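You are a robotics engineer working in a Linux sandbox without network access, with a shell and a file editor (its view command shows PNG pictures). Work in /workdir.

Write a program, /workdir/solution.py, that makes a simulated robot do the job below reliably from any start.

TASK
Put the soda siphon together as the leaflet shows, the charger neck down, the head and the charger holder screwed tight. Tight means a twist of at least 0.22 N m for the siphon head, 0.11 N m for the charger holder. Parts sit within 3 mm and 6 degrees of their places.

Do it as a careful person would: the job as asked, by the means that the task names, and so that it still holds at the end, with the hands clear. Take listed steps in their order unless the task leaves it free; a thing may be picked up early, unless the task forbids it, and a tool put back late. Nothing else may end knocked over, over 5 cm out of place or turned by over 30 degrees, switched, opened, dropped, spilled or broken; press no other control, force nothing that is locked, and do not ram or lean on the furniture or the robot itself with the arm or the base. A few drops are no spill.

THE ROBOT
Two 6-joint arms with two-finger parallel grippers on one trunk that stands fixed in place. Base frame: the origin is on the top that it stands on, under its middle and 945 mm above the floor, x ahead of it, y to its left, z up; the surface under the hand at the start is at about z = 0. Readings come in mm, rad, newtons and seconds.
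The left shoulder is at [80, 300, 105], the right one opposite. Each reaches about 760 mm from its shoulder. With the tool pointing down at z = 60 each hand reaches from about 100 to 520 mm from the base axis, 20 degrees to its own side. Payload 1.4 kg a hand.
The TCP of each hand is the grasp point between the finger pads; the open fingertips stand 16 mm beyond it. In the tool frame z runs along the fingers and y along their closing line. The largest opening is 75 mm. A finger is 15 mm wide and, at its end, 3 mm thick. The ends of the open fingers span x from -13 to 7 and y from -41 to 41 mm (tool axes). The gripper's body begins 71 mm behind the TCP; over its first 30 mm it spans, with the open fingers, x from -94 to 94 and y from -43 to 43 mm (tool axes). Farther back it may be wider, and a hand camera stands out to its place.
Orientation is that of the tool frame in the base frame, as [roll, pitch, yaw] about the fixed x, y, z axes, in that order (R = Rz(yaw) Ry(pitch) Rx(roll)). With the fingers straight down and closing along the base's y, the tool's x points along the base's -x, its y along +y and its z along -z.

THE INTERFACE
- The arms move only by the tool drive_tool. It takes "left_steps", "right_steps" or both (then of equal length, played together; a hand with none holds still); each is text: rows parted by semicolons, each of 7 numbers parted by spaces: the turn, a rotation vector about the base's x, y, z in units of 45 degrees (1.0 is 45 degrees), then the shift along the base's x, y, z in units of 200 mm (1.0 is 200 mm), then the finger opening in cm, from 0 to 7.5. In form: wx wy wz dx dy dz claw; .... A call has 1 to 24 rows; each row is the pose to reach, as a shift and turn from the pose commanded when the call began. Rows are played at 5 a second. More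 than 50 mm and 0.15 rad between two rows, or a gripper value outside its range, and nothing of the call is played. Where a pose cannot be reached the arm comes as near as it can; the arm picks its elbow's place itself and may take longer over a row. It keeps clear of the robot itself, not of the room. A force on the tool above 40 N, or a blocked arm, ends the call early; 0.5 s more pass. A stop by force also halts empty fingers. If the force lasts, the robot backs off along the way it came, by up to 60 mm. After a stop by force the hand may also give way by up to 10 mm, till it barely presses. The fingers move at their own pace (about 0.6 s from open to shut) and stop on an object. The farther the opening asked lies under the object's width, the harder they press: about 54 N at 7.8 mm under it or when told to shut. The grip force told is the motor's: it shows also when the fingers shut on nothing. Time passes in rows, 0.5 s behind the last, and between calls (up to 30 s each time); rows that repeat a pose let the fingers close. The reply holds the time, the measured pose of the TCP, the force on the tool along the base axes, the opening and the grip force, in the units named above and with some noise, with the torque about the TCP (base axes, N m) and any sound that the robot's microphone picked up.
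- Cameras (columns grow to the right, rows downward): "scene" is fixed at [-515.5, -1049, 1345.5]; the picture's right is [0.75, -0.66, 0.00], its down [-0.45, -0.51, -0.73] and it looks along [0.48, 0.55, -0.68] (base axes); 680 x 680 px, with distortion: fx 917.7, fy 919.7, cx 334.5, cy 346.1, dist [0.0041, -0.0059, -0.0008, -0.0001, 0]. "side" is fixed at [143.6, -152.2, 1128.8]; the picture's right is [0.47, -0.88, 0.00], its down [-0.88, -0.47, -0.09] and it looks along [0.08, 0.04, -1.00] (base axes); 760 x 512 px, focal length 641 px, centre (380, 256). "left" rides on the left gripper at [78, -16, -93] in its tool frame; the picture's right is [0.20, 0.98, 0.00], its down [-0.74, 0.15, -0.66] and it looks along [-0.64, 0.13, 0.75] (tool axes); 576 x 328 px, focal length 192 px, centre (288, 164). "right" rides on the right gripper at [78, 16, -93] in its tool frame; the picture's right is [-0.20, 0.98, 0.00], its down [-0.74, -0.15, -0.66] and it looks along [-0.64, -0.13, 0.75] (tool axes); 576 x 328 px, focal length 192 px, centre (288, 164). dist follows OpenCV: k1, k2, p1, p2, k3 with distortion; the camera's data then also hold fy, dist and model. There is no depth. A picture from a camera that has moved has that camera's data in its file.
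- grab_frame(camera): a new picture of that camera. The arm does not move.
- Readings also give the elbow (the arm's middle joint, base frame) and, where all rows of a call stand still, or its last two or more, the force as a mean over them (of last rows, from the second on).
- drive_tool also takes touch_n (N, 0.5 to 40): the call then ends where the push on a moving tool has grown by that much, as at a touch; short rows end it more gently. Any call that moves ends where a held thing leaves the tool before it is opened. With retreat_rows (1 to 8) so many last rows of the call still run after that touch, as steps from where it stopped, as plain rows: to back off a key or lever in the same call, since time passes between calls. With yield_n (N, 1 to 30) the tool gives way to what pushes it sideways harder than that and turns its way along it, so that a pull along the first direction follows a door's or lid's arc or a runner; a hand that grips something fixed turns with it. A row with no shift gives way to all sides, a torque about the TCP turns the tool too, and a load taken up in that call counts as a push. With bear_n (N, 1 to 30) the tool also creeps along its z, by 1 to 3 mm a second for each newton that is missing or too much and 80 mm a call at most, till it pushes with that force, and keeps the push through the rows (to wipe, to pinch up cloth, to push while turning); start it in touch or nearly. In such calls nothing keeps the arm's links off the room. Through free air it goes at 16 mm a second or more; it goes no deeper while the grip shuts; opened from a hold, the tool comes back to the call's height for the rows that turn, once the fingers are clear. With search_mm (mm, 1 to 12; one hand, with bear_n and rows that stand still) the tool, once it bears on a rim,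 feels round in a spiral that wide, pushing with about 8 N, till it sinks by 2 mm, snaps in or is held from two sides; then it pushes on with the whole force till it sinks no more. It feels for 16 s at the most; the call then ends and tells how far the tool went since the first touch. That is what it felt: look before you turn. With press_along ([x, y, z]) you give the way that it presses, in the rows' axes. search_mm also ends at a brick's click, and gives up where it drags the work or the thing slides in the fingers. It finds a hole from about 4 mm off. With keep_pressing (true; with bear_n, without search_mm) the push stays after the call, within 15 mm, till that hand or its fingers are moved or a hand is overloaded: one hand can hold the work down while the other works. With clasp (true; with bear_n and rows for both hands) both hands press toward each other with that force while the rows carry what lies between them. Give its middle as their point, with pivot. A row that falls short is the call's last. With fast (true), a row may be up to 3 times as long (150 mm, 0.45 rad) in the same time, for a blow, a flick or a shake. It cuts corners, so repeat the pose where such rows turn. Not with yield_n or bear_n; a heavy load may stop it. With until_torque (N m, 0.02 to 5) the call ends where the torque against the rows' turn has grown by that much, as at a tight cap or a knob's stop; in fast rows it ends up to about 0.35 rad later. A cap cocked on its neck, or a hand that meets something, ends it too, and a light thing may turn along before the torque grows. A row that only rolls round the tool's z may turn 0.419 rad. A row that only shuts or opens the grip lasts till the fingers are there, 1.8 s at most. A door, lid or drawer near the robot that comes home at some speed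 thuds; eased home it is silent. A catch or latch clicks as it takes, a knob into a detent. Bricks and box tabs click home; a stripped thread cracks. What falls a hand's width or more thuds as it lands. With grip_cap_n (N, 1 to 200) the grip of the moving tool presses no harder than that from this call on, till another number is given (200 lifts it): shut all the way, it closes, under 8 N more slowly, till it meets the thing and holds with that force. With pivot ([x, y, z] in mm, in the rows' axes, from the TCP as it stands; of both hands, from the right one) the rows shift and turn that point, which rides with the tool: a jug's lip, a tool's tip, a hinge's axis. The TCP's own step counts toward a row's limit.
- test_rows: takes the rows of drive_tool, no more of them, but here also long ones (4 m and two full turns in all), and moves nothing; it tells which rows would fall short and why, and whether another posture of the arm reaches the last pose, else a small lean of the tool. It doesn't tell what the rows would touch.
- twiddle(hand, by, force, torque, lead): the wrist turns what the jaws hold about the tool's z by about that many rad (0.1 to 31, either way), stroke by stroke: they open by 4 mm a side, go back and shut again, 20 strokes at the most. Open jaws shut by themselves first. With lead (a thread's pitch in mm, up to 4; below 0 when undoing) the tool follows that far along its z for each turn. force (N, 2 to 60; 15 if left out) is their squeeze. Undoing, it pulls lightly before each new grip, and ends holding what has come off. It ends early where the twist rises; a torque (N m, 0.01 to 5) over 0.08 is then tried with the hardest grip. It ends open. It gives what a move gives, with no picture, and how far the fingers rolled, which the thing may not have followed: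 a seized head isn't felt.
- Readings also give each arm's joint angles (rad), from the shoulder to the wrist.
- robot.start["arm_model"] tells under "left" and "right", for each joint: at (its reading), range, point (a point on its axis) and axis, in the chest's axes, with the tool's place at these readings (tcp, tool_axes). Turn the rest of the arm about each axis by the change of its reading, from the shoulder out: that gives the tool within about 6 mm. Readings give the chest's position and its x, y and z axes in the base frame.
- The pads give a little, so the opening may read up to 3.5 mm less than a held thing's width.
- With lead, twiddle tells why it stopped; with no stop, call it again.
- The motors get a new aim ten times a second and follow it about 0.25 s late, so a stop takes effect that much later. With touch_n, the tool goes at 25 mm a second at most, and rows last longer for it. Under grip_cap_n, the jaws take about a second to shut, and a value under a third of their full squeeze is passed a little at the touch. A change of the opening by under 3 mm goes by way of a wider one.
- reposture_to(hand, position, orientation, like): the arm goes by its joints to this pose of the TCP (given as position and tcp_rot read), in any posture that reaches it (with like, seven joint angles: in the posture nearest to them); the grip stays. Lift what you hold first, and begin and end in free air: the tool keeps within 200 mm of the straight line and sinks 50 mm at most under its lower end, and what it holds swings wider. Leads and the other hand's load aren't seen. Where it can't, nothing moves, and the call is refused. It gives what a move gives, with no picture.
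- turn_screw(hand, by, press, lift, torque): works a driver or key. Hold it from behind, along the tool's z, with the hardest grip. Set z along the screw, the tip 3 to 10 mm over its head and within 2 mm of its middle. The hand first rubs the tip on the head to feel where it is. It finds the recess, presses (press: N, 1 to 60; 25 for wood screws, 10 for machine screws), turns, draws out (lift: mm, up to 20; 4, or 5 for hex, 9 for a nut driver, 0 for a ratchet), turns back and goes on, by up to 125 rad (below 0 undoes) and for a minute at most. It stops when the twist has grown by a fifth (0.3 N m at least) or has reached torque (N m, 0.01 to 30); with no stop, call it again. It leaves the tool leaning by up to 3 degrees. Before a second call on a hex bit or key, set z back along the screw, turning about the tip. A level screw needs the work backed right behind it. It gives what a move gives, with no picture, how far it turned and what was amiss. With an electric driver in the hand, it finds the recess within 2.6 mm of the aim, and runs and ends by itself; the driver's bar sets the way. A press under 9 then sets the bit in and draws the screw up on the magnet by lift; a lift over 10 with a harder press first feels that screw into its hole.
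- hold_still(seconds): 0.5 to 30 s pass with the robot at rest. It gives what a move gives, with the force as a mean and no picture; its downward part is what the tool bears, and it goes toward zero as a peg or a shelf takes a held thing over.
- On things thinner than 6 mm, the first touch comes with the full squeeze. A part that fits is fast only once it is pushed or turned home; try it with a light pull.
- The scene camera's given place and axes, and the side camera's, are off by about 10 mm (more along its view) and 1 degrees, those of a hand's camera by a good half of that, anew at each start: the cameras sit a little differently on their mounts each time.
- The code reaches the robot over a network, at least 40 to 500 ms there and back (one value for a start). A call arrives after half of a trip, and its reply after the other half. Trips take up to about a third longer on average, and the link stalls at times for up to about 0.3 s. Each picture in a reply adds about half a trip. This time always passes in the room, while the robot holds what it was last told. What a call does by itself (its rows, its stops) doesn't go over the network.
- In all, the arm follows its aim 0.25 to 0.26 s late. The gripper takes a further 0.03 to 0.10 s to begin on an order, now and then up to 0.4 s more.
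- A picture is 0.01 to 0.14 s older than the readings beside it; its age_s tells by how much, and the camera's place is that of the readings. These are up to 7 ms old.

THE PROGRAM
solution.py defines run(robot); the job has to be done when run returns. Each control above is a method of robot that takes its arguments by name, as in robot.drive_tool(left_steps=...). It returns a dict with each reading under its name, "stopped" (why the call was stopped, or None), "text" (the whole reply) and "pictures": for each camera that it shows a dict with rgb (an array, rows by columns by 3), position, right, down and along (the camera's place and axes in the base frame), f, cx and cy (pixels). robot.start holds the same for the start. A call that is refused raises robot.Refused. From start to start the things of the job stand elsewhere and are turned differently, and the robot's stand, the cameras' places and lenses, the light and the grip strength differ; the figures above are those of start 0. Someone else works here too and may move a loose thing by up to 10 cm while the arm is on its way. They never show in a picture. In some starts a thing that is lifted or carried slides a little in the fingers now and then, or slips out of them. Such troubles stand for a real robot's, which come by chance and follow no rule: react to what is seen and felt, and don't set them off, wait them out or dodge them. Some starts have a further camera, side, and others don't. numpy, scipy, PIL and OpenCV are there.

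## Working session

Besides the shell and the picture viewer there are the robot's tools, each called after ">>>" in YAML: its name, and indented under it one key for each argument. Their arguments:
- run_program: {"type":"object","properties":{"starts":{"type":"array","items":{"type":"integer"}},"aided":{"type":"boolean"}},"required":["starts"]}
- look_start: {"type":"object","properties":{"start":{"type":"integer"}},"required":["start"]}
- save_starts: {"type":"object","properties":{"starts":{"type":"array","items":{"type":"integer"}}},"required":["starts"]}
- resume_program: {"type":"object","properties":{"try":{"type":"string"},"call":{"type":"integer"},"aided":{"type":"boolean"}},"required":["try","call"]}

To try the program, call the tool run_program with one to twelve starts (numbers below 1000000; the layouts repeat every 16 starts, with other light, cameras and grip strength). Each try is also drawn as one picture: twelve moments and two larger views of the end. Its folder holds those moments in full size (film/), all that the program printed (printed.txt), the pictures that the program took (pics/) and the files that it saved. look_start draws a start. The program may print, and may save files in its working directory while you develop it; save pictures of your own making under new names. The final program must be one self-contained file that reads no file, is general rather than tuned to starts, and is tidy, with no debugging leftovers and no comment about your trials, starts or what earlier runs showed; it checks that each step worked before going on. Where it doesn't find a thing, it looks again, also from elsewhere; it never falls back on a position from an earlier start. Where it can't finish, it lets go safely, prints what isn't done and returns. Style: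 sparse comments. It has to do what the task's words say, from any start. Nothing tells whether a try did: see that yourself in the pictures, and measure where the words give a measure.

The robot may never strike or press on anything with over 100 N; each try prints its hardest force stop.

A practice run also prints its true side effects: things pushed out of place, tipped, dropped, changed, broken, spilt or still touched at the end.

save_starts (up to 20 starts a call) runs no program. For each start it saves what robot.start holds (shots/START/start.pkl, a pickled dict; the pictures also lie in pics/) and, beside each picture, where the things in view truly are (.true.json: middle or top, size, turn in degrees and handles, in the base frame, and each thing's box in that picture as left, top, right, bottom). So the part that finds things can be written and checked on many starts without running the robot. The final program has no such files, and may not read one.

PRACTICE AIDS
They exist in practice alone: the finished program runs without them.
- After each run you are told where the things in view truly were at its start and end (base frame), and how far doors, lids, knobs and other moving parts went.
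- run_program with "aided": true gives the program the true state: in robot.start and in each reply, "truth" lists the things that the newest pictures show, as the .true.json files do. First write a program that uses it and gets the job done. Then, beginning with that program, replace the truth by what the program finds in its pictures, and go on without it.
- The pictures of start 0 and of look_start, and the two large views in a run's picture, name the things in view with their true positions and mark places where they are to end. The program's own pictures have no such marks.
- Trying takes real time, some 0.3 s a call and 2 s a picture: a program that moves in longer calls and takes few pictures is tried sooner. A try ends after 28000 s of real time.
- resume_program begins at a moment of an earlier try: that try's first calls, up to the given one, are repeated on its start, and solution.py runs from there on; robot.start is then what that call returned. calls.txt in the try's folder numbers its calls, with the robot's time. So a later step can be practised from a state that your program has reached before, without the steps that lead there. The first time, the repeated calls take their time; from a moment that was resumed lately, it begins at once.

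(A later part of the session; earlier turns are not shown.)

```bash
cd /workdir && ls && wc -l src/*.py && cat src/a_geom.py src/b_vision.py
```

```text
ba.pkl
c1.py
c2.py
c3.py
c4.py
c5.py
c6.py
cal.py
dev.py
e1.py
e2.py
e3.py
ed.py
fake.py
fing.pkl
kin.py
lead.py
lg.sh
lib0.py
mc.py
mk.sh
mock.py
ovm.py
ovs.py
p1.py
pics
rp.py
rp2.py
runs
s1.py
s2.py
s3.py
s4.py
s5.py
s6.py
s7.py
sheet.py
shots
show.py
solution.py
src
start0
sv.py
t1.py
t10.py
t11.py
t2.py
t3.py
t4.py
t5.py
t6.py
t7.py
t8.py
t9.py
tw.py
u1.py
u2.py
u3.py
v
vis0.py
wrap.py
x0.py
x1.py
x2.py
x3.py
x4.py
x5.py
  204 src/a_geom.py
  374 src/b_vision.py
  293 src/c_world.py
  243 src/d_motion.py
  185 src/e_search.py
  236 src/f_handle.py
  380 src/g_job.py
 1915 total
"""Assemble a soda siphon with two arms: sleeve, riser tube, head, charger, holder.

Lengths are in mm, angles in rad. A round part's pose is the middle of its lower end and its axis.
"""
from collections import Counter, namedtuple
from contextlib import contextmanager, suppress
from dataclasses import dataclass, field, replace
from functools import cache, cached_property, lru_cache

import cv2
import numpy as np
from numpy.lib.stride_tricks import sliding_window_view
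from scipy.spatial.transform import Rotation

UP = np.array([0.0, 0.0, 1.0])
DEG = np.pi / 180


class Trouble(Exception):
    """A step did not work out."""


@contextmanager
def suppose(thing, **changes):
    """Let a thing's attributes be other than they are, for planning."""
    kept = {name: getattr(thing, name) for name in changes}
    vars(thing).update(changes)
    try:
        yield
    finally:
        vars(thing).update(kept)


def norm(v):
    return np.sqrt(np.square(v).sum(-1))


def unit(v):
    v = np.asarray(v, float)
    return v / (norm(v)[..., None] + 1e-12)


def dot(a, b):
    return (a * b).sum(-1)


def across(v, axis):
    return v - dot(v, axis)[..., None] * axis


def skew(v):
    return np.array([[0, -v[2], v[1]], [v[2], 0, -v[0]], [-v[1], v[0], 0]])


def turn(rotvec):
    return Rotation.from_rotvec(np.reshape(rotvec, (-1, 3))).as_matrix().reshape(np.shape(rotvec) + (3,))


def rotvec(R):
    return Rotation.from_matrix(R).as_rotvec()


def swing(a, b):
    """The shortest turn that takes direction a to b, as a rotation vector."""
    c = np.cross(a, b)
    return unit(c) * np.arctan2(norm(c), dot(a, b))[..., None]


def level(azimuth):
    return np.stack([np.cos(azimuth), np.sin(azimuth), 0 * azimuth], -1)


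def bearing(v):
    return np.arctan2(v[..., 1], v[..., 0])


def slanted(ahead, tilt, axis=UP):
    """Tool axes that point down `axis`, raised by `tilt` toward `ahead`, the jaws across both."""
    c, s = (np.asarray(f(tilt))[..., None] for f in (np.cos, np.sin))
    x, z = -ahead * c - axis * s, ahead * s - axis * c
    return np.stack([x, np.cross(z, x), z], -1)


def basis(axis, side):
    side = unit(across(np.asarray(side, float), axis))
    return np.stack([axis, side, np.cross(axis, side)], -1)


def grid(*axes):
    return np.stack(np.meshgrid(*axes, indexing='ij'), -1).reshape(-1, len(axes))


def span(limit, step):
    n = int(limit / step + 0.5)
    return np.arange(-n, n + 1) * float(step)


# ---------------------------------------------------------------- the arm's build

ARM_BASE = np.array([60.0, 300.0, 0.0])
SHOULDER_OUT, SHOULDER_UP, UPPER_ARM, FOREARM, FOREARM_RISE = 20.0, 105.1, 264.0, 245.0, 60.0
WRIST, HAND, CRANK = 74.0, 166.3, 44.0
JOINT_LOW = np.array([-2.56, -1.51, 0.06, -1.51, 0.06, -2.03])
JOINT_HIGH = np.array([2.99, 2.03, 3.03, 1.515, 3.08, 2.03])
FULL_OPEN = 75.0


def links(q, side):
    """Joint centres, tool place and tool axes for joint angles q (..., 6); the right arm mirrors the left."""
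    out = level(-q[..., 0])
    normal = np.cross(UP, out)

    def pitched(a):
        return out * np.sin(a)[..., None] + UP * np.cos(a)[..., None]

    fore, wrist = q[..., 1] + q[..., 2], q[..., 1] + q[..., 2] + q[..., 3]
    shoulder = ARM_BASE + SHOULDER_OUT * out + SHOULDER_UP * UP
    elbow = shoulder + UPPER_ARM * pitched(q[..., 1])
    crook = elbow + FOREARM_RISE * pitched(fore - np.pi / 2)
    pitch = crook + FOREARM * pitched(fore)
    u, v = pitched(wrist), pitched(wrist - np.pi / 2)
    yaw = pitch + WRIST * u
    s5, c5, s6, c6 = (f(q[..., i])[..., None] for i in (4, 5) for f in (np.sin, np.cos))
    z, y = u * s5 - normal * c5, normal * s5 + u * c5
    x, y = -v * c6 - y * s6, y * c6 - v * s6
    mirror = np.array([1, side, 1])
    joints = np.stack([shoulder, elbow, crook + 45 * pitched(fore), pitch, yaw + 60 * v, yaw], -2) * mirror
    return joints, (yaw + HAND * z + CRANK * x) * mirror, np.stack([x, y * side, z], -1) * mirror[:, None]


def forward(q, side):
    return links(q, side)[1:]


def inverse(p, R, side, error):
    """Joint angles for tool poses, and how far their readings stay inside the range (below 0: out of reach)."""
    mirror = np.array([1, side, 1])
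    x, z = R[..., 0] * mirror, R[..., 2] * mirror
    yaw = p * mirror - HAND * z - CRANK * x - ARM_BASE
    x, z = np.broadcast_to(x, yaw.shape), np.broadcast_to(z, yaw.shape)
    q1 = -bearing(yaw)
    out = level(-q1)
    normal = np.cross(UP, out)
    q5 = np.arccos(np.clip(-dot(z, normal), -1, 1))
    wrist = np.arctan2(dot(z, out), z[..., 2]) % (2 * np.pi)
    r = dot(yaw, out) - SHOULDER_OUT - WRIST * np.sin(wrist)
    h = yaw[..., 2] - SHOULDER_UP - WRIST * np.cos(wrist)
    reach, fore = np.hypot(r, h), np.hypot(FOREARM, FOREARM_RISE)
    bend = np.arccos(np.clip((reach ** 2 - UPPER_ARM ** 2 - fore ** 2) / (2 * UPPER_ARM * fore), -1, 1))
    q2 = np.arctan2(r, h) - np.arctan2(fore * np.sin(bend), UPPER_ARM + fore * np.cos(bend))
    q3 = bend + np.arctan2(FOREARM_RISE, FOREARM)
    v = -out * np.cos(wrist)[..., None] + UP * np.sin(wrist)[..., None]
    q6 = np.arctan2(-dot(x, np.cross(v, z)), -dot(x, v))
    q = np.stack([q1, q2, q3, wrist - q2 - q3, q5, q6], -1)
    room = np.minimum(q - error - JOINT_LOW, JOINT_HIGH - q + error).min(-1)
    return q, np.minimum(room, np.minimum(bend - 0.3, np.sin(q5) - 0.25))


def jacobian(q, side):
    """Shift and turn of the tool for each joint (6 by 6)."""
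    p, R = forward(q + np.vstack([np.zeros(6), 1e-5 * np.eye(6)]), side)
    return np.hstack([p[1:] - p[0], rotvec(R[1:] @ R[0].T)]).T / 1e-5


def beads(a, b, n):
    return np.linspace(np.array(a, float), np.array(b, float), n)


def hand_balls(opening, side):
    """Balls (x, y, z, radius) that cover gripper, camera and, last, the fingers, in tool axes."""
    body = [(x, y, -84, 19) for x in (-80, -45, -10) for y in (-32, 0, 32)]
    body += [(-44, 0, z, 36) for z in (-112, -140)]
    body += list(beads((5, -8 * side, -125, 9), (64, -15 * side, -106, 9), 5)) + [(84, -17 * side, -100, 19)]
    finger = [(-35, 14, -57, 17), (-5, 15, -55, 17), (-24, 6, -30, 11), (-2, 8, -30, 12),
              (-10, 3, -10, 8), (2, 4, -10, 8), (-4, 2, 4, 6), (3, 2, 11, 5)]
    return np.array(body + [(x, s * (y + opening / 2), z, r) for x, y, z, r in finger for s in (1, -1)])


UPPER_BALLS, LINK_BALLS, BODY_BALLS = 6, 14, 31


def arm_balls(q, side, opening, load=None):
    """Middles (..., n, 3) and radii of balls that cover the arm and what it carries."""
    joints, p, R = links(q, side)
    t = np.linspace(0, 1, UPPER_BALLS)[:, None]
    upper = joints[..., :1, :] * (1 - t) + joints[..., 1:2, :] * t
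    fore = joints[..., 2:3, :] * (1 - t) + joints[..., 3:4, :] * t
    hand = hand_balls(opening, side)
    if load is not None:
        hand = np.vstack([hand, load])
    middles = p[..., None, :] + hand[:, :3] @ np.swapaxes(R, -1, -2)
    radii = np.r_[50, 44, 42, 42, 50, 56, 52, 42, 38, 38, 40, 48, 42, 44, hand[:, 3]]
    return np.concatenate([upper, fore, joints[..., 4:, :], middles], -2), radii


def corner_gap(r, h):
    return np.hypot(np.maximum(r, 0), np.maximum(h, 0)) + np.minimum(np.maximum(r, h), 0)


def ball_gap(X, balls):
    squared = dot(X, X)[..., None] - 2 * X @ balls[:, :3].T + dot(balls[:, :3], balls[:, :3])
    return (np.sqrt(np.abs(squared)) - balls[:, 3]).min(-1)


# ---------------------------------------------------------------- round parts in pictures

class Shape:
    """A solid of revolution: (radius, height) from the bottom up, the heights of its creases, its top holes."""

    def __init__(self, profile, creases=(), holes=()):
        self.profile = np.array(profile, float)
        self.creases, self.holes = tuple(creases), tuple(holes)
        self.radius, self.height = self.profile.max(0)

    def radius_at(self, z):
        heights = np.maximum.accumulate(self.profile[:, 1]) + 1e-6 * np.arange(len(self.profile))
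        return np.interp(z, heights, self.profile[:, 0], left=-99, right=-99)

    def gap(self, r, z):
        """About the distance of points (radius, height) from the surface; below 0 inside."""
        a, b = self.profile[:-1], self.profile[1:]
        r, z = r[..., None], z[..., None]
        h = np.maximum(a[:, 1] - z, z - b[:, 1])
        return corner_gap(r - np.maximum(a[:, 0], b[:, 0]), h).min(-1)

    def topped(self, part, z):
        """This shape with another one set into or onto it, its lower end at height z."""
        upper = part.profile + [0, z]
        if part.profile[0, 0] > self.radius_at(z + 1):
            joint = [self.profile[self.profile[:, 1] < z], [(self.radius_at(z - 0.01), z)], upper]
        else:
            joint = [self.profile, [(part.radius_at(self.height - z - 1), self.height)],
                     upper[upper[:, 1] > self.height - 0.01]]
        profile = np.vstack(joint)
        profile = profile[np.r_[True, norm(np.diff(profile, axis=0)) > 0.05]]
        return Shape(profile, self.creases + tuple(c + z for c in part.creases), part.holes)

    def lying(self, azimuth):
        """Pose on its side, its middle over the origin and its top toward `azimuth`."""
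        slopes = span(0.2, 0.002)[:, None]
        heights = (self.profile[:, 0] * np.cos(slopes) - (self.profile[:, 1] - self.height / 2) * np.sin(slopes)).max(1)
        axis = unit(level(azimuth) + UP * np.tan(slopes[heights.argmin()]))
        return UP * heights.min() - axis * self.height / 2, axis

    @lru_cache(3000)
    def outline(self, out, up, step):
        """Visible edge points and their tangents for an eye `out` along x from the axis and `up` above the bottom."""
        P = np.vstack([[0, self.profile[0, 1]], self.profile, [0, self.height]])
        d = np.diff(P, axis=0)
        length = norm(d)
        nr, nz = d[:, 1] / length, -d[:, 0] / length
        cos = (P[:-1, 0] - nz * (up - P[:-1, 1]) / np.maximum(nr, 1e-9)) / out
        points, tangents = [np.zeros((0, 3))], [np.zeros((0, 3))]
        for k in np.flatnonzero((nr > 1e-3) & (np.abs(cos) < 1)):
            n = max(1, round(length[k] / step))
            rz = P[k] + ((np.arange(n) + 0.5) / n)[:, None] * d[k]
            for sign in (1, -1):
                lift = np.array([[cos[k], sign * np.sqrt(1 - cos[k] ** 2), 0], UP])
                points.append(rz @ lift)
                tangents.append(np.tile(d[k] @ lift / length[k], (n, 1)))
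        rings = [(*P[k], k) for k in range(1, len(P) - 1)]
        if up > self.height + 0.15 * out:
            rings += [(r, self.height, 0) for r in self.holes]
        for r, z, k in rings:
            n = max(8, int(2 * np.pi * r / step))
            a = (np.arange(n) + 0.5) * 2 * np.pi / n
            if k:
                below, above = (nr[j] * (out * np.cos(a) - r) + nz[j] * (up - z) > 0 for j in (k - 1, k))
                convex = d[k - 1, 0] * d[k, 1] > d[k - 1, 1] * d[k, 0]
                crease = any(abs(z - c) < 0.01 for c in self.creases)
                a = a[((below ^ above) & convex) | (below & above & crease)]
            points.append(r * level(a) + z * UP)
            tangents.append(level(a + np.pi / 2))
        X, T = np.vstack(points), np.vstack(tangents)
        ray = X[:, None] + unit([out, 0, up] - X)[:, None] * np.geomspace(1.5, 2.5 * self.radius + 20, 14)[:, None]
        seen = (np.hypot(ray[..., 0], ray[..., 1]) > self.radius_at(ray[..., 2]) - 0.3).all(1)
        return X[seen], T[seen]


BOTTLE = Shape([(42, 0), (42, 5), (40, 9.5), (29.1, 9.7), (29, 138.4), (28.2, 145.3), (26.9, 149.9), (23.7, 156.3),
                (20.7, 160.4), (17.4, 164.7), (17.3, 178), (16.2, 180)], [9.7], [12.3])
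SLEEVE = Shape([(11, 0), (11, 50.7), (15.8, 50.7), (15.8, 59)], [50.7, 59], [4.8])
RISER = Shape([(3.5, 0), (3.5, 160.8), (14.3, 160.8), (14.3, 170)])
HEAD = Shape([(23.1, 0), (23.1, 29.4), (21.7, 40.4), (16.9, 46.5), (12.4, 46.6), (12.4, 63.5)], [46.6], [9.3])
CHARGER = Shape([(4, 0), (4, 8), (9, 16), (9, 60), (8.1, 62.9), (6.1, 64.5)])
HOLDER = Shape([(16.7, 0), (16.7, 55), (16, 58.4), (14.6, 61.3), (9.8, 63.8), (4, 65)])
HEAD_WITH_LEVER = Shape([(23, 0), (23, 8), (55, 8), (55, 45), (20, 45), (17, 49), (13, 49), (13, 64)])
WHOLE = (-1, 999)

FINGER = np.array([(7.7, 0, 15.7), (-6.8, 0, 11.9), (-48.1, 0, -45), (7.4, 1.95, 17.35), (7.7, 7.3, -12.95),
                   (7.8, 22, -48), (8, 29, -60), (8, 0, -72), (8, 29, -72), (-60, 0, -70)])
FINGER_EDGES = [(0, 1, 3), (1, 2, 14), (3, 4, 7), (4, 5, 10)]
HOUSING = grid((-80, 12), (-60, 60), (-66, -110))


def finger_corners(opening):
    return [(FINGER + [0, opening / 2, 0]) * [1, s, 1] for s in (1, -1)]


DIRECTIONS, SLIDE = 12, 12
TINTS = np.array([[1 / 3, 1 / 3, 1 / 3], [1, -1, 0], [0, 1, -1]]).T


@cache
def slides(reach):
    return grid(span(reach, 1), span(reach, 1))


def in_sight(eye, X, balls, solids):
    """Which lines from `eye` to X miss all balls and solids."""
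    ray, length = unit(X - eye), norm(X - eye)[:, None]
    to = balls[:, :3] - eye[..., None, :]
    t = dot(ray[:, None], to)
    clear = ~((dot(to, to) - t ** 2 < balls[:, 3] ** 2) & (t > 0) & (t < length)).any(1)
    for solid in solids:
        middle, size = solid.bounds()
        t = dot(middle - eye, ray)[:, None]
        near = np.flatnonzero(norm(eye + t * ray - middle) < size)
        t = np.clip(t + np.linspace(-size, size, 40), 0, length - 3)[near]
        clear[near] &= solid.gap(X[near, None] + (t - length[near])[..., None] * ray[near, None]).min(1) > 0.7
    return clear


class View:
    """One picture with its camera: `eye` is its place, the rows of R are right, down and along."""

    def __init__(self, picture):
        self.eye = np.array(picture['position'], float)
        self.R = turn(rotvec(np.array([picture[k] for k in ('right', 'down', 'along')], float)))
        self.focal = np.array([picture['f'], picture.get('fy', picture['f'])])
        self.centre = np.array([picture['cx'], picture['cy']]) - 0.5
        self.rgb = cv2.GaussianBlur(np.asarray(picture['rgb'], np.float32) + 12, (0, 0), 0.7)
        self.free = np.ones(self.rgb.shape[:2], np.float32)
        self.balls, self.solids, self.white = np.zeros((0, 4)), [], None

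    def pixels(self, X):
        local = (X - self.eye) @ self.R.T
        return local[..., :2] / np.maximum(local[..., 2:], 1) * self.focal + self.centre

    def ground(self, uv, z):
        """Where pixels' rays meet the level plane at height z; far off where they miss it."""
        ray = np.c_[(uv - self.centre) / self.focal, np.ones(len(uv))] @ self.R
        t = (z - self.eye[2]) / ray[:, 2:]
        return self.eye + ray * np.where(t > 0, t, 1e4)

    def normals(self, X, T):
        d = unit(self.pixels(X + 0.01 * T) - self.pixels(X))
        return np.stack([-d[..., 1], d[..., 0]], -1)

    def cover(self, X):
        hull = cv2.convexHull(np.round(self.pixels(X)).astype(np.int32))
        cv2.fillConvexPoly(self.free, hull, 0)
        cv2.polylines(self.free, [hull], True, 0, 4)

    @staticmethod
    def read(image, uv):
        flat = uv.reshape(len(uv), -1, 2).astype(np.float32)
        parts = [cv2.remap(image, flat[i:i + 30000], None, cv2.INTER_LINEAR) for i in range(0, len(flat), 30000)]
        return np.concatenate(parts).reshape(uv.shape[:-1] + image.shape[2:])

    def open_at(self, uv):
        inside = ((uv > 2) & (uv < np.array(self.free.shape[::-1]) - 3)).all(-1)
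        return inside & (self.read(self.free, uv) > 0.99)

    def likeness(self, rgb, colour):
        """Near 1 for that colour: brightness and two hues beside the counter's, then their spreads."""
        tint = np.log(np.maximum(rgb, 1) / self.white) @ TINTS
        return np.exp(-(norm((tint - colour[0]) / colour[1]) / 1.5) ** 4)

    def unblocked(self, X):
        return in_sight(self.eye, X, self.balls, self.solids)

    @cached_property
    def edge_maps(self):
        """For each edge direction: near 1 on a clear edge, about 0 in clutter. The last map is `free`."""
        soft = np.log(cv2.GaussianBlur(self.rgb, (0, 0), 0.8))
        gx, gy = (cv2.Sobel(soft, -1, i, 1 - i) / 8 for i in (1, 0))
        xx, xy, yy, maps = dot(gx, gx), dot(gx, gy), dot(gy, gy), []
        for c, s, _ in level(np.arange(DIRECTIONS) * np.pi / DIRECTIONS).tolist():
            a = np.abs(xx * c * c + 2 * xy * c * s + yy * s * s)
            a, b = np.sqrt(a), np.sqrt(np.abs(xx + yy - a))
            maps.append((a - b) / (a + b + 0.03) * self.free)
        return np.pad(maps + [self.free], ((0, 0), (2 * SLIDE,) * 2, (2 * SLIDE,) * 2))

    def sweep(self, uv, n, reach):
        """How well edge points fit the picture when slid by up to `reach` whole pixels: slides and scores."""
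        windows = sliding_window_view(self.edge_maps, (2 * reach + 1,) * 2, (1, 2))
        direction = np.round(bearing(n) / np.pi * DIRECTIONS).astype(int) % DIRECTIONS
        u, v = np.clip(np.round(uv).astype(int) + 2 * SLIDE - reach, 0, np.array(windows.shape[2:0:-1]) - 1).T
        score = windows[direction, v, u].sum(0) / (windows[-1, v, u].sum(0) + 0.1 * len(uv) + 5)
        return slides(reach), score.T.ravel()

    def nearest_edges(self, uv, n, reach):
        """Offset along n to the likeliest edge within `reach` pixels, and its weight."""
        offsets = span(reach + 1, 0.5)
        line = uv[:, None] + offsets[:, None] * n[:, None]
        strip = sum(self.read(self.rgb, line + k * n[:, None, ::-1] * [1, -1]) for k in (-1, 0, 1)) / 3
        g = norm((strip[:, 2:] - strip[:, :-2]) / (strip.mean(1, keepdims=True) + 1))
        before, mid, after, offsets = g[:, :-2], g[:, 1:-1], g[:, 2:], offsets[2:-2]
        merit = ((mid >= before) & (mid > after)) * mid / (mid + 0.06) * np.exp(-(offsets / reach) ** 2)
        i = merit.argmax(1)
        a, b, c, merit = (v[np.arange(len(i)), i] for v in (before, mid, after, merit))
        fine = 0.25 * np.clip((a - c) / np.minimum(a - 2 * b + c, -1e-9), -1, 1)
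        return offsets[i] + fine, (merit > 0) * b ** 2 / (b ** 2 + 0.04 ** 2)

    def edge_points(self, shape, p, axis, heights=WHOLE, grain=1.0):
        up = (self.eye - p) @ axis
        out = self.eye - p - up * axis
        R = np.array([unit(out), skew(axis) @ unit(out), axis])
        out, up = max(round(norm(out) / grain), 1) * grain, round(up / grain) * grain
        reach = np.hypot(out, up - (max(heights[0], 0) + min(heights[1], shape.height)) / 2)
        X, T = shape.outline(out, up, 2.5 * reach / self.focal[0])
        keep = (X[:, 2] > heights[0]) & (X[:, 2] < heights[1])
        return X[keep] @ R + p, T[keep] @ R

    def visible(self, X, T):
        keep = ((X - self.eye) @ self.R[2] > 20) & self.unblocked(X)
        if len(X):
            keep &= self.open_at(self.pixels(X))
        return X[keep], T[keep]


@dataclass
class Sight:
    """A rigid model matched to a picture: turned by R about `pivot`, then shifted."""
    pivot: np.ndarray
    shift: np.ndarray = field(default_factory=lambda: np.zeros(3))
    R: np.ndarray = field(default_factory=lambda: np.eye(3))
    quality = merit = count = reach = girth = 0
    info = prior = p = axis = rest = None

    def moved(self, X):
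        return (X - self.pivot) @ self.R.T + self.pivot + self.shift

    def at(self, z):
        return self.p + z * self.axis


def refine(view, model, sight, prior, reaches=(4, 3, 2, 2, 1.5, 1.5)):
    """Pull a model onto the picture's edges. `model(sight)` gives its edge points and tangents."""
    sight.prior = prior
    for reach in reaches:
        X, T = view.visible(*model(sight))
        if len(X) < 10:
            sight.quality = 0
            break
        n, local = view.normals(X, T), (X - view.eye) @ view.R.T
        offset, weight = view.nearest_edges(view.pixels(X), n, reach)
        g = n * view.focal / local[:, 2:]
        g = np.c_[g, -dot(g, local[:, :2]) / local[:, 2]] @ view.R
        A = np.c_[g, np.cross(X - sight.pivot - sight.shift, g)]
        state, step = np.r_[sight.shift, rotvec(sight.R)], np.zeros(6)
        for _ in range(5):
            miss = offset - A @ step
            w = weight / (1 + (miss / (0.25 * reach + 0.1)) ** 2) ** 2 * min(3, 300 / len(X))
            sight.info = A.T @ (A * w[:, None])
            step = np.linalg.solve(sight.info + prior, A.T @ (w * offset) - prior @ state)
        sight.shift, sight.R = sight.shift + step[:3], turn(step[3:]) @ sight.R
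        sight.quality, sight.count = float(np.mean(weight * np.exp(-(miss / 0.7) ** 2))), len(X)
    return sight


def match(view, model, pivot, doubt, lean_doubt, tries=3):
    """Search round a model's expected pose, which is uncertain by `doubt` mm and `lean_doubt` rad."""
    X, T = model(Sight(pivot))
    keep = view.unblocked(X)
    X, T = X[keep], T[keep]
    ray, depth = unit(pivot - view.eye), (pivot - view.eye) @ view.R[2]
    if len(X) < 10 or depth < 30:
        return Sight(pivot)
    X, T = X[::len(X) // 100 + 1], T[::len(X) // 100 + 1]
    n, pixel = view.normals(X, T), depth / view.focal[0]
    size = np.clip(np.ptp(view.pixels(X), axis=0).max() / 2, 5, 90)
    reach = int(min(SLIDE, 2.5 * doubt / pixel + 1))
    tiles = span(2.4 * doubt, (2 * reach + 1) * pixel)
    places = grid(tiles, tiles, span(2 * doubt, max(2.0 / size * depth, doubt / 2))) @ [view.R[0], view.R[1], ray]
    found = []
    for roll in span(2 * lean_doubt, max(3.0 / size, lean_doubt)):
        R = turn(roll * ray)
        for place in places[(norm(places) < 2.6 * doubt) & (places @ view.R[2] > -0.6 * depth)]:
            slide, score = view.sweep(view.pixels((X - pivot) @ R.T + pivot + place), n, reach)
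            best = np.argsort(-score)[:12]
            shifts = place + slide[best] @ view.R[:2] * (depth + place @ view.R[2]) / view.focal[0]
            score = score[best] - 0.01 * (dot(shifts, shifts) / doubt ** 2 + (roll / lean_doubt) ** 2)
            found += zip(score, shifts, [R] * 12)
    prior = np.diag([doubt ** -2.0] * 3 + [lean_doubt ** -2.0] * 3)
    starts, sights = [], []
    for _, shift, R in sorted(found, key=lambda f: -f[0])[:500]:
        if len(starts) < tries and all(norm(across(shift - s, ray)) > 2.5 * pixel or norm(shift - s) > 3 / size * depth
                                       for s in starts):
            starts.append(shift)
            sights.append(refine(view, model, Sight(pivot, shift, R), prior))
    return max(sights, key=lambda s: s.quality * s.count / (s.count + 15) - 0.005 * dot(s.shift, s.shift) / doubt ** 2)


def find_round(view, shape, p, axis, doubt, lean_doubt, heights=WHOLE):
    def model(sight):
        return view.edge_points(shape, sight.moved(p), sight.R @ axis, heights)

    X, _ = view.visible(*view.edge_points(shape, p, axis, heights))
    pivot = p + axis * (np.mean((X - p) @ axis) if len(X) else shape.height / 2)
    sight = match(view, model, pivot, doubt, lean_doubt)
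    sight.p, sight.axis = sight.moved(p), sight.R @ axis
    sight.girth = np.median(norm(across(X - p, axis))) if len(X) else 1
    return sight


def colour_match(view, part, sight):
    """The share of a sighted part that has the part's colour."""
    z = np.linspace(*part.coloured, 5)[:, None, None]
    side = unit(np.cross(sight.axis, sight.pivot - view.eye)) * np.array([[-0.6], [0], [0.6]])
    X = (sight.at(z) + side * part.shape.radius_at(z)).reshape(-1, 3)
    X = view.visible(X, X)[0]
    return view.likeness(view.read(view.rgb, view.pixels(X)), part.colour).mean() if len(X) > 2 else 0.5


def scan(view, part, rests, within, tries=4):
    """Sightings of a part that rests in one of the poses `rests`, shifted over the counter to places `within`."""
    tint = cv2.dilate(cv2.blur(view.likeness(view.rgb, part.colour), (3, 3)), np.ones((5, 5))) * view.free
    tile, mark = 2 * SLIDE + 1, np.mean(part.coloured)
    corners = grid(*(np.linspace(0, n - tile, n // tile + 1).astype(int) for n in tint.shape[::-1]))
    tint = sliding_window_view(tint, (tile, tile))[corners[:, 1], corners[:, 0]].swapaxes(1, 2).reshape(len(corners), -1)
    tiles, tint = corners[tint.max(1) > 0.5] + SLIDE, tint[tint.max(1) > 0.5]
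    found = []
    for foot, axis, heights in rests:
        X = view.ground(tiles, foot[2] + mark * axis[2])
        near = np.flatnonzero((norm(X - view.eye) < 650) & within(X))
        for i in near[view.unblocked(X[near])]:
            E, T = view.edge_points(part.shape, X[i] - mark * axis, axis, heights, grain=20)
            E, T = E[::len(E) // 70 + 1], T[::len(E) // 70 + 1]
            slide, score = view.sweep(view.pixels(E), view.normals(E, T), SLIDE)
            j = (score * tint[i]).argmax()
            found.append((score[j] * tint[i, j], view.ground(tiles[i] + slide[j:j + 1], X[i, 2])[0], axis, heights))
    sights = []
    for _, middle, axis, heights in sorted(found, key=lambda f: -f[0])[:tries]:
        p, doubt = middle - mark * axis, 0.025 * norm(middle - view.eye)
        sight = refine(view, lambda s: view.edge_points(part.shape, s.moved(p), s.R @ axis, heights),
                       Sight(middle), np.diag([doubt ** -2.0] * 3 + [(4 * DEG) ** -2] * 3))
        sight.p, sight.axis, sight.rest = sight.moved(p), sight.R @ axis, (p, axis, heights)
        sight.merit = sight.quality * sight.count / (sight.count + 12) * min(1, 2 * colour_match(view, part, sight))
        sight.reach = norm(middle - view.eye)
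        sights.append(sight)
    return sights


def frame_score(view, corners, places, slack):
    """How well a rectangle's edges fit the picture at each place (x, y, turn), within `slack` pixels."""
    sides = np.roll(corners, -1, 0) - corners
    X = (corners[:, None] + np.linspace(0.05, 0.95, 10)[:, None] * sides[:, None]).reshape(-1, 3)
    R = np.swapaxes(turn(places[:, 2:] * UP), 1, 2)
    X, T = X @ R + places[:, None] * [1, 1, 0], np.repeat(unit(sides), 10, 0) @ R
    maps = np.array([cv2.dilate(m, np.ones((2 * slack + 1,) * 2)) - cv2.blur(np.abs(m), (25, 25))
                     for m in view.edge_maps[:-1]]) * view.edge_maps[-1]
    direction = np.round(bearing(view.normals(X, T)) / np.pi * DIRECTIONS).astype(int) % DIRECTIONS
    u, v = np.moveaxis(np.clip(view.pixels(X) + 2 * SLIDE + 0.5, 0, np.array(maps.shape[:0:-1]) - 1).astype(int), -1, 0)
    return (maps[direction, v, u] * ((X - view.eye) @ view.R[2] > 50)).sum(1)


def finger_outline(opening):
    X, T = [], []
    for corners in finger_corners(opening):
        for a, b, n in FINGER_EDGES:
            X.append(corners[a] + np.linspace(0.12, 0.88, n)[:, None] * (corners[b] - corners[a]))
            T.append(np.tile(unit(corners[b] - corners[a]), (n, 1)))
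    return np.vstack(X), np.vstack(T)


def find_fingers(view):
    """Match the open fingers in a view whose camera is given in tool axes."""
    X, T = finger_outline(FULL_OPEN)
    n, shifts = view.normals(X, T), grid(span(11, 1), span(11, 1), span(22, 2)) @ view.R
    u, v = np.moveaxis(np.round(view.pixels(X + shifts[:, None])).astype(int) + 2 * SLIDE, -1, 0)
    score = view.edge_maps[np.round(bearing(n) / np.pi * DIRECTIONS).astype(int) % DIRECTIONS, v, u].mean(1)
    sight = Sight(view.eye, shifts[score.argmax()])
    prior = np.diag([8.0 ** -2] * 3 + [(0.5 * DEG) ** -2] * 3)
    return refine(view, lambda s: (s.moved(X), T @ s.R.T), sight, prior)
```

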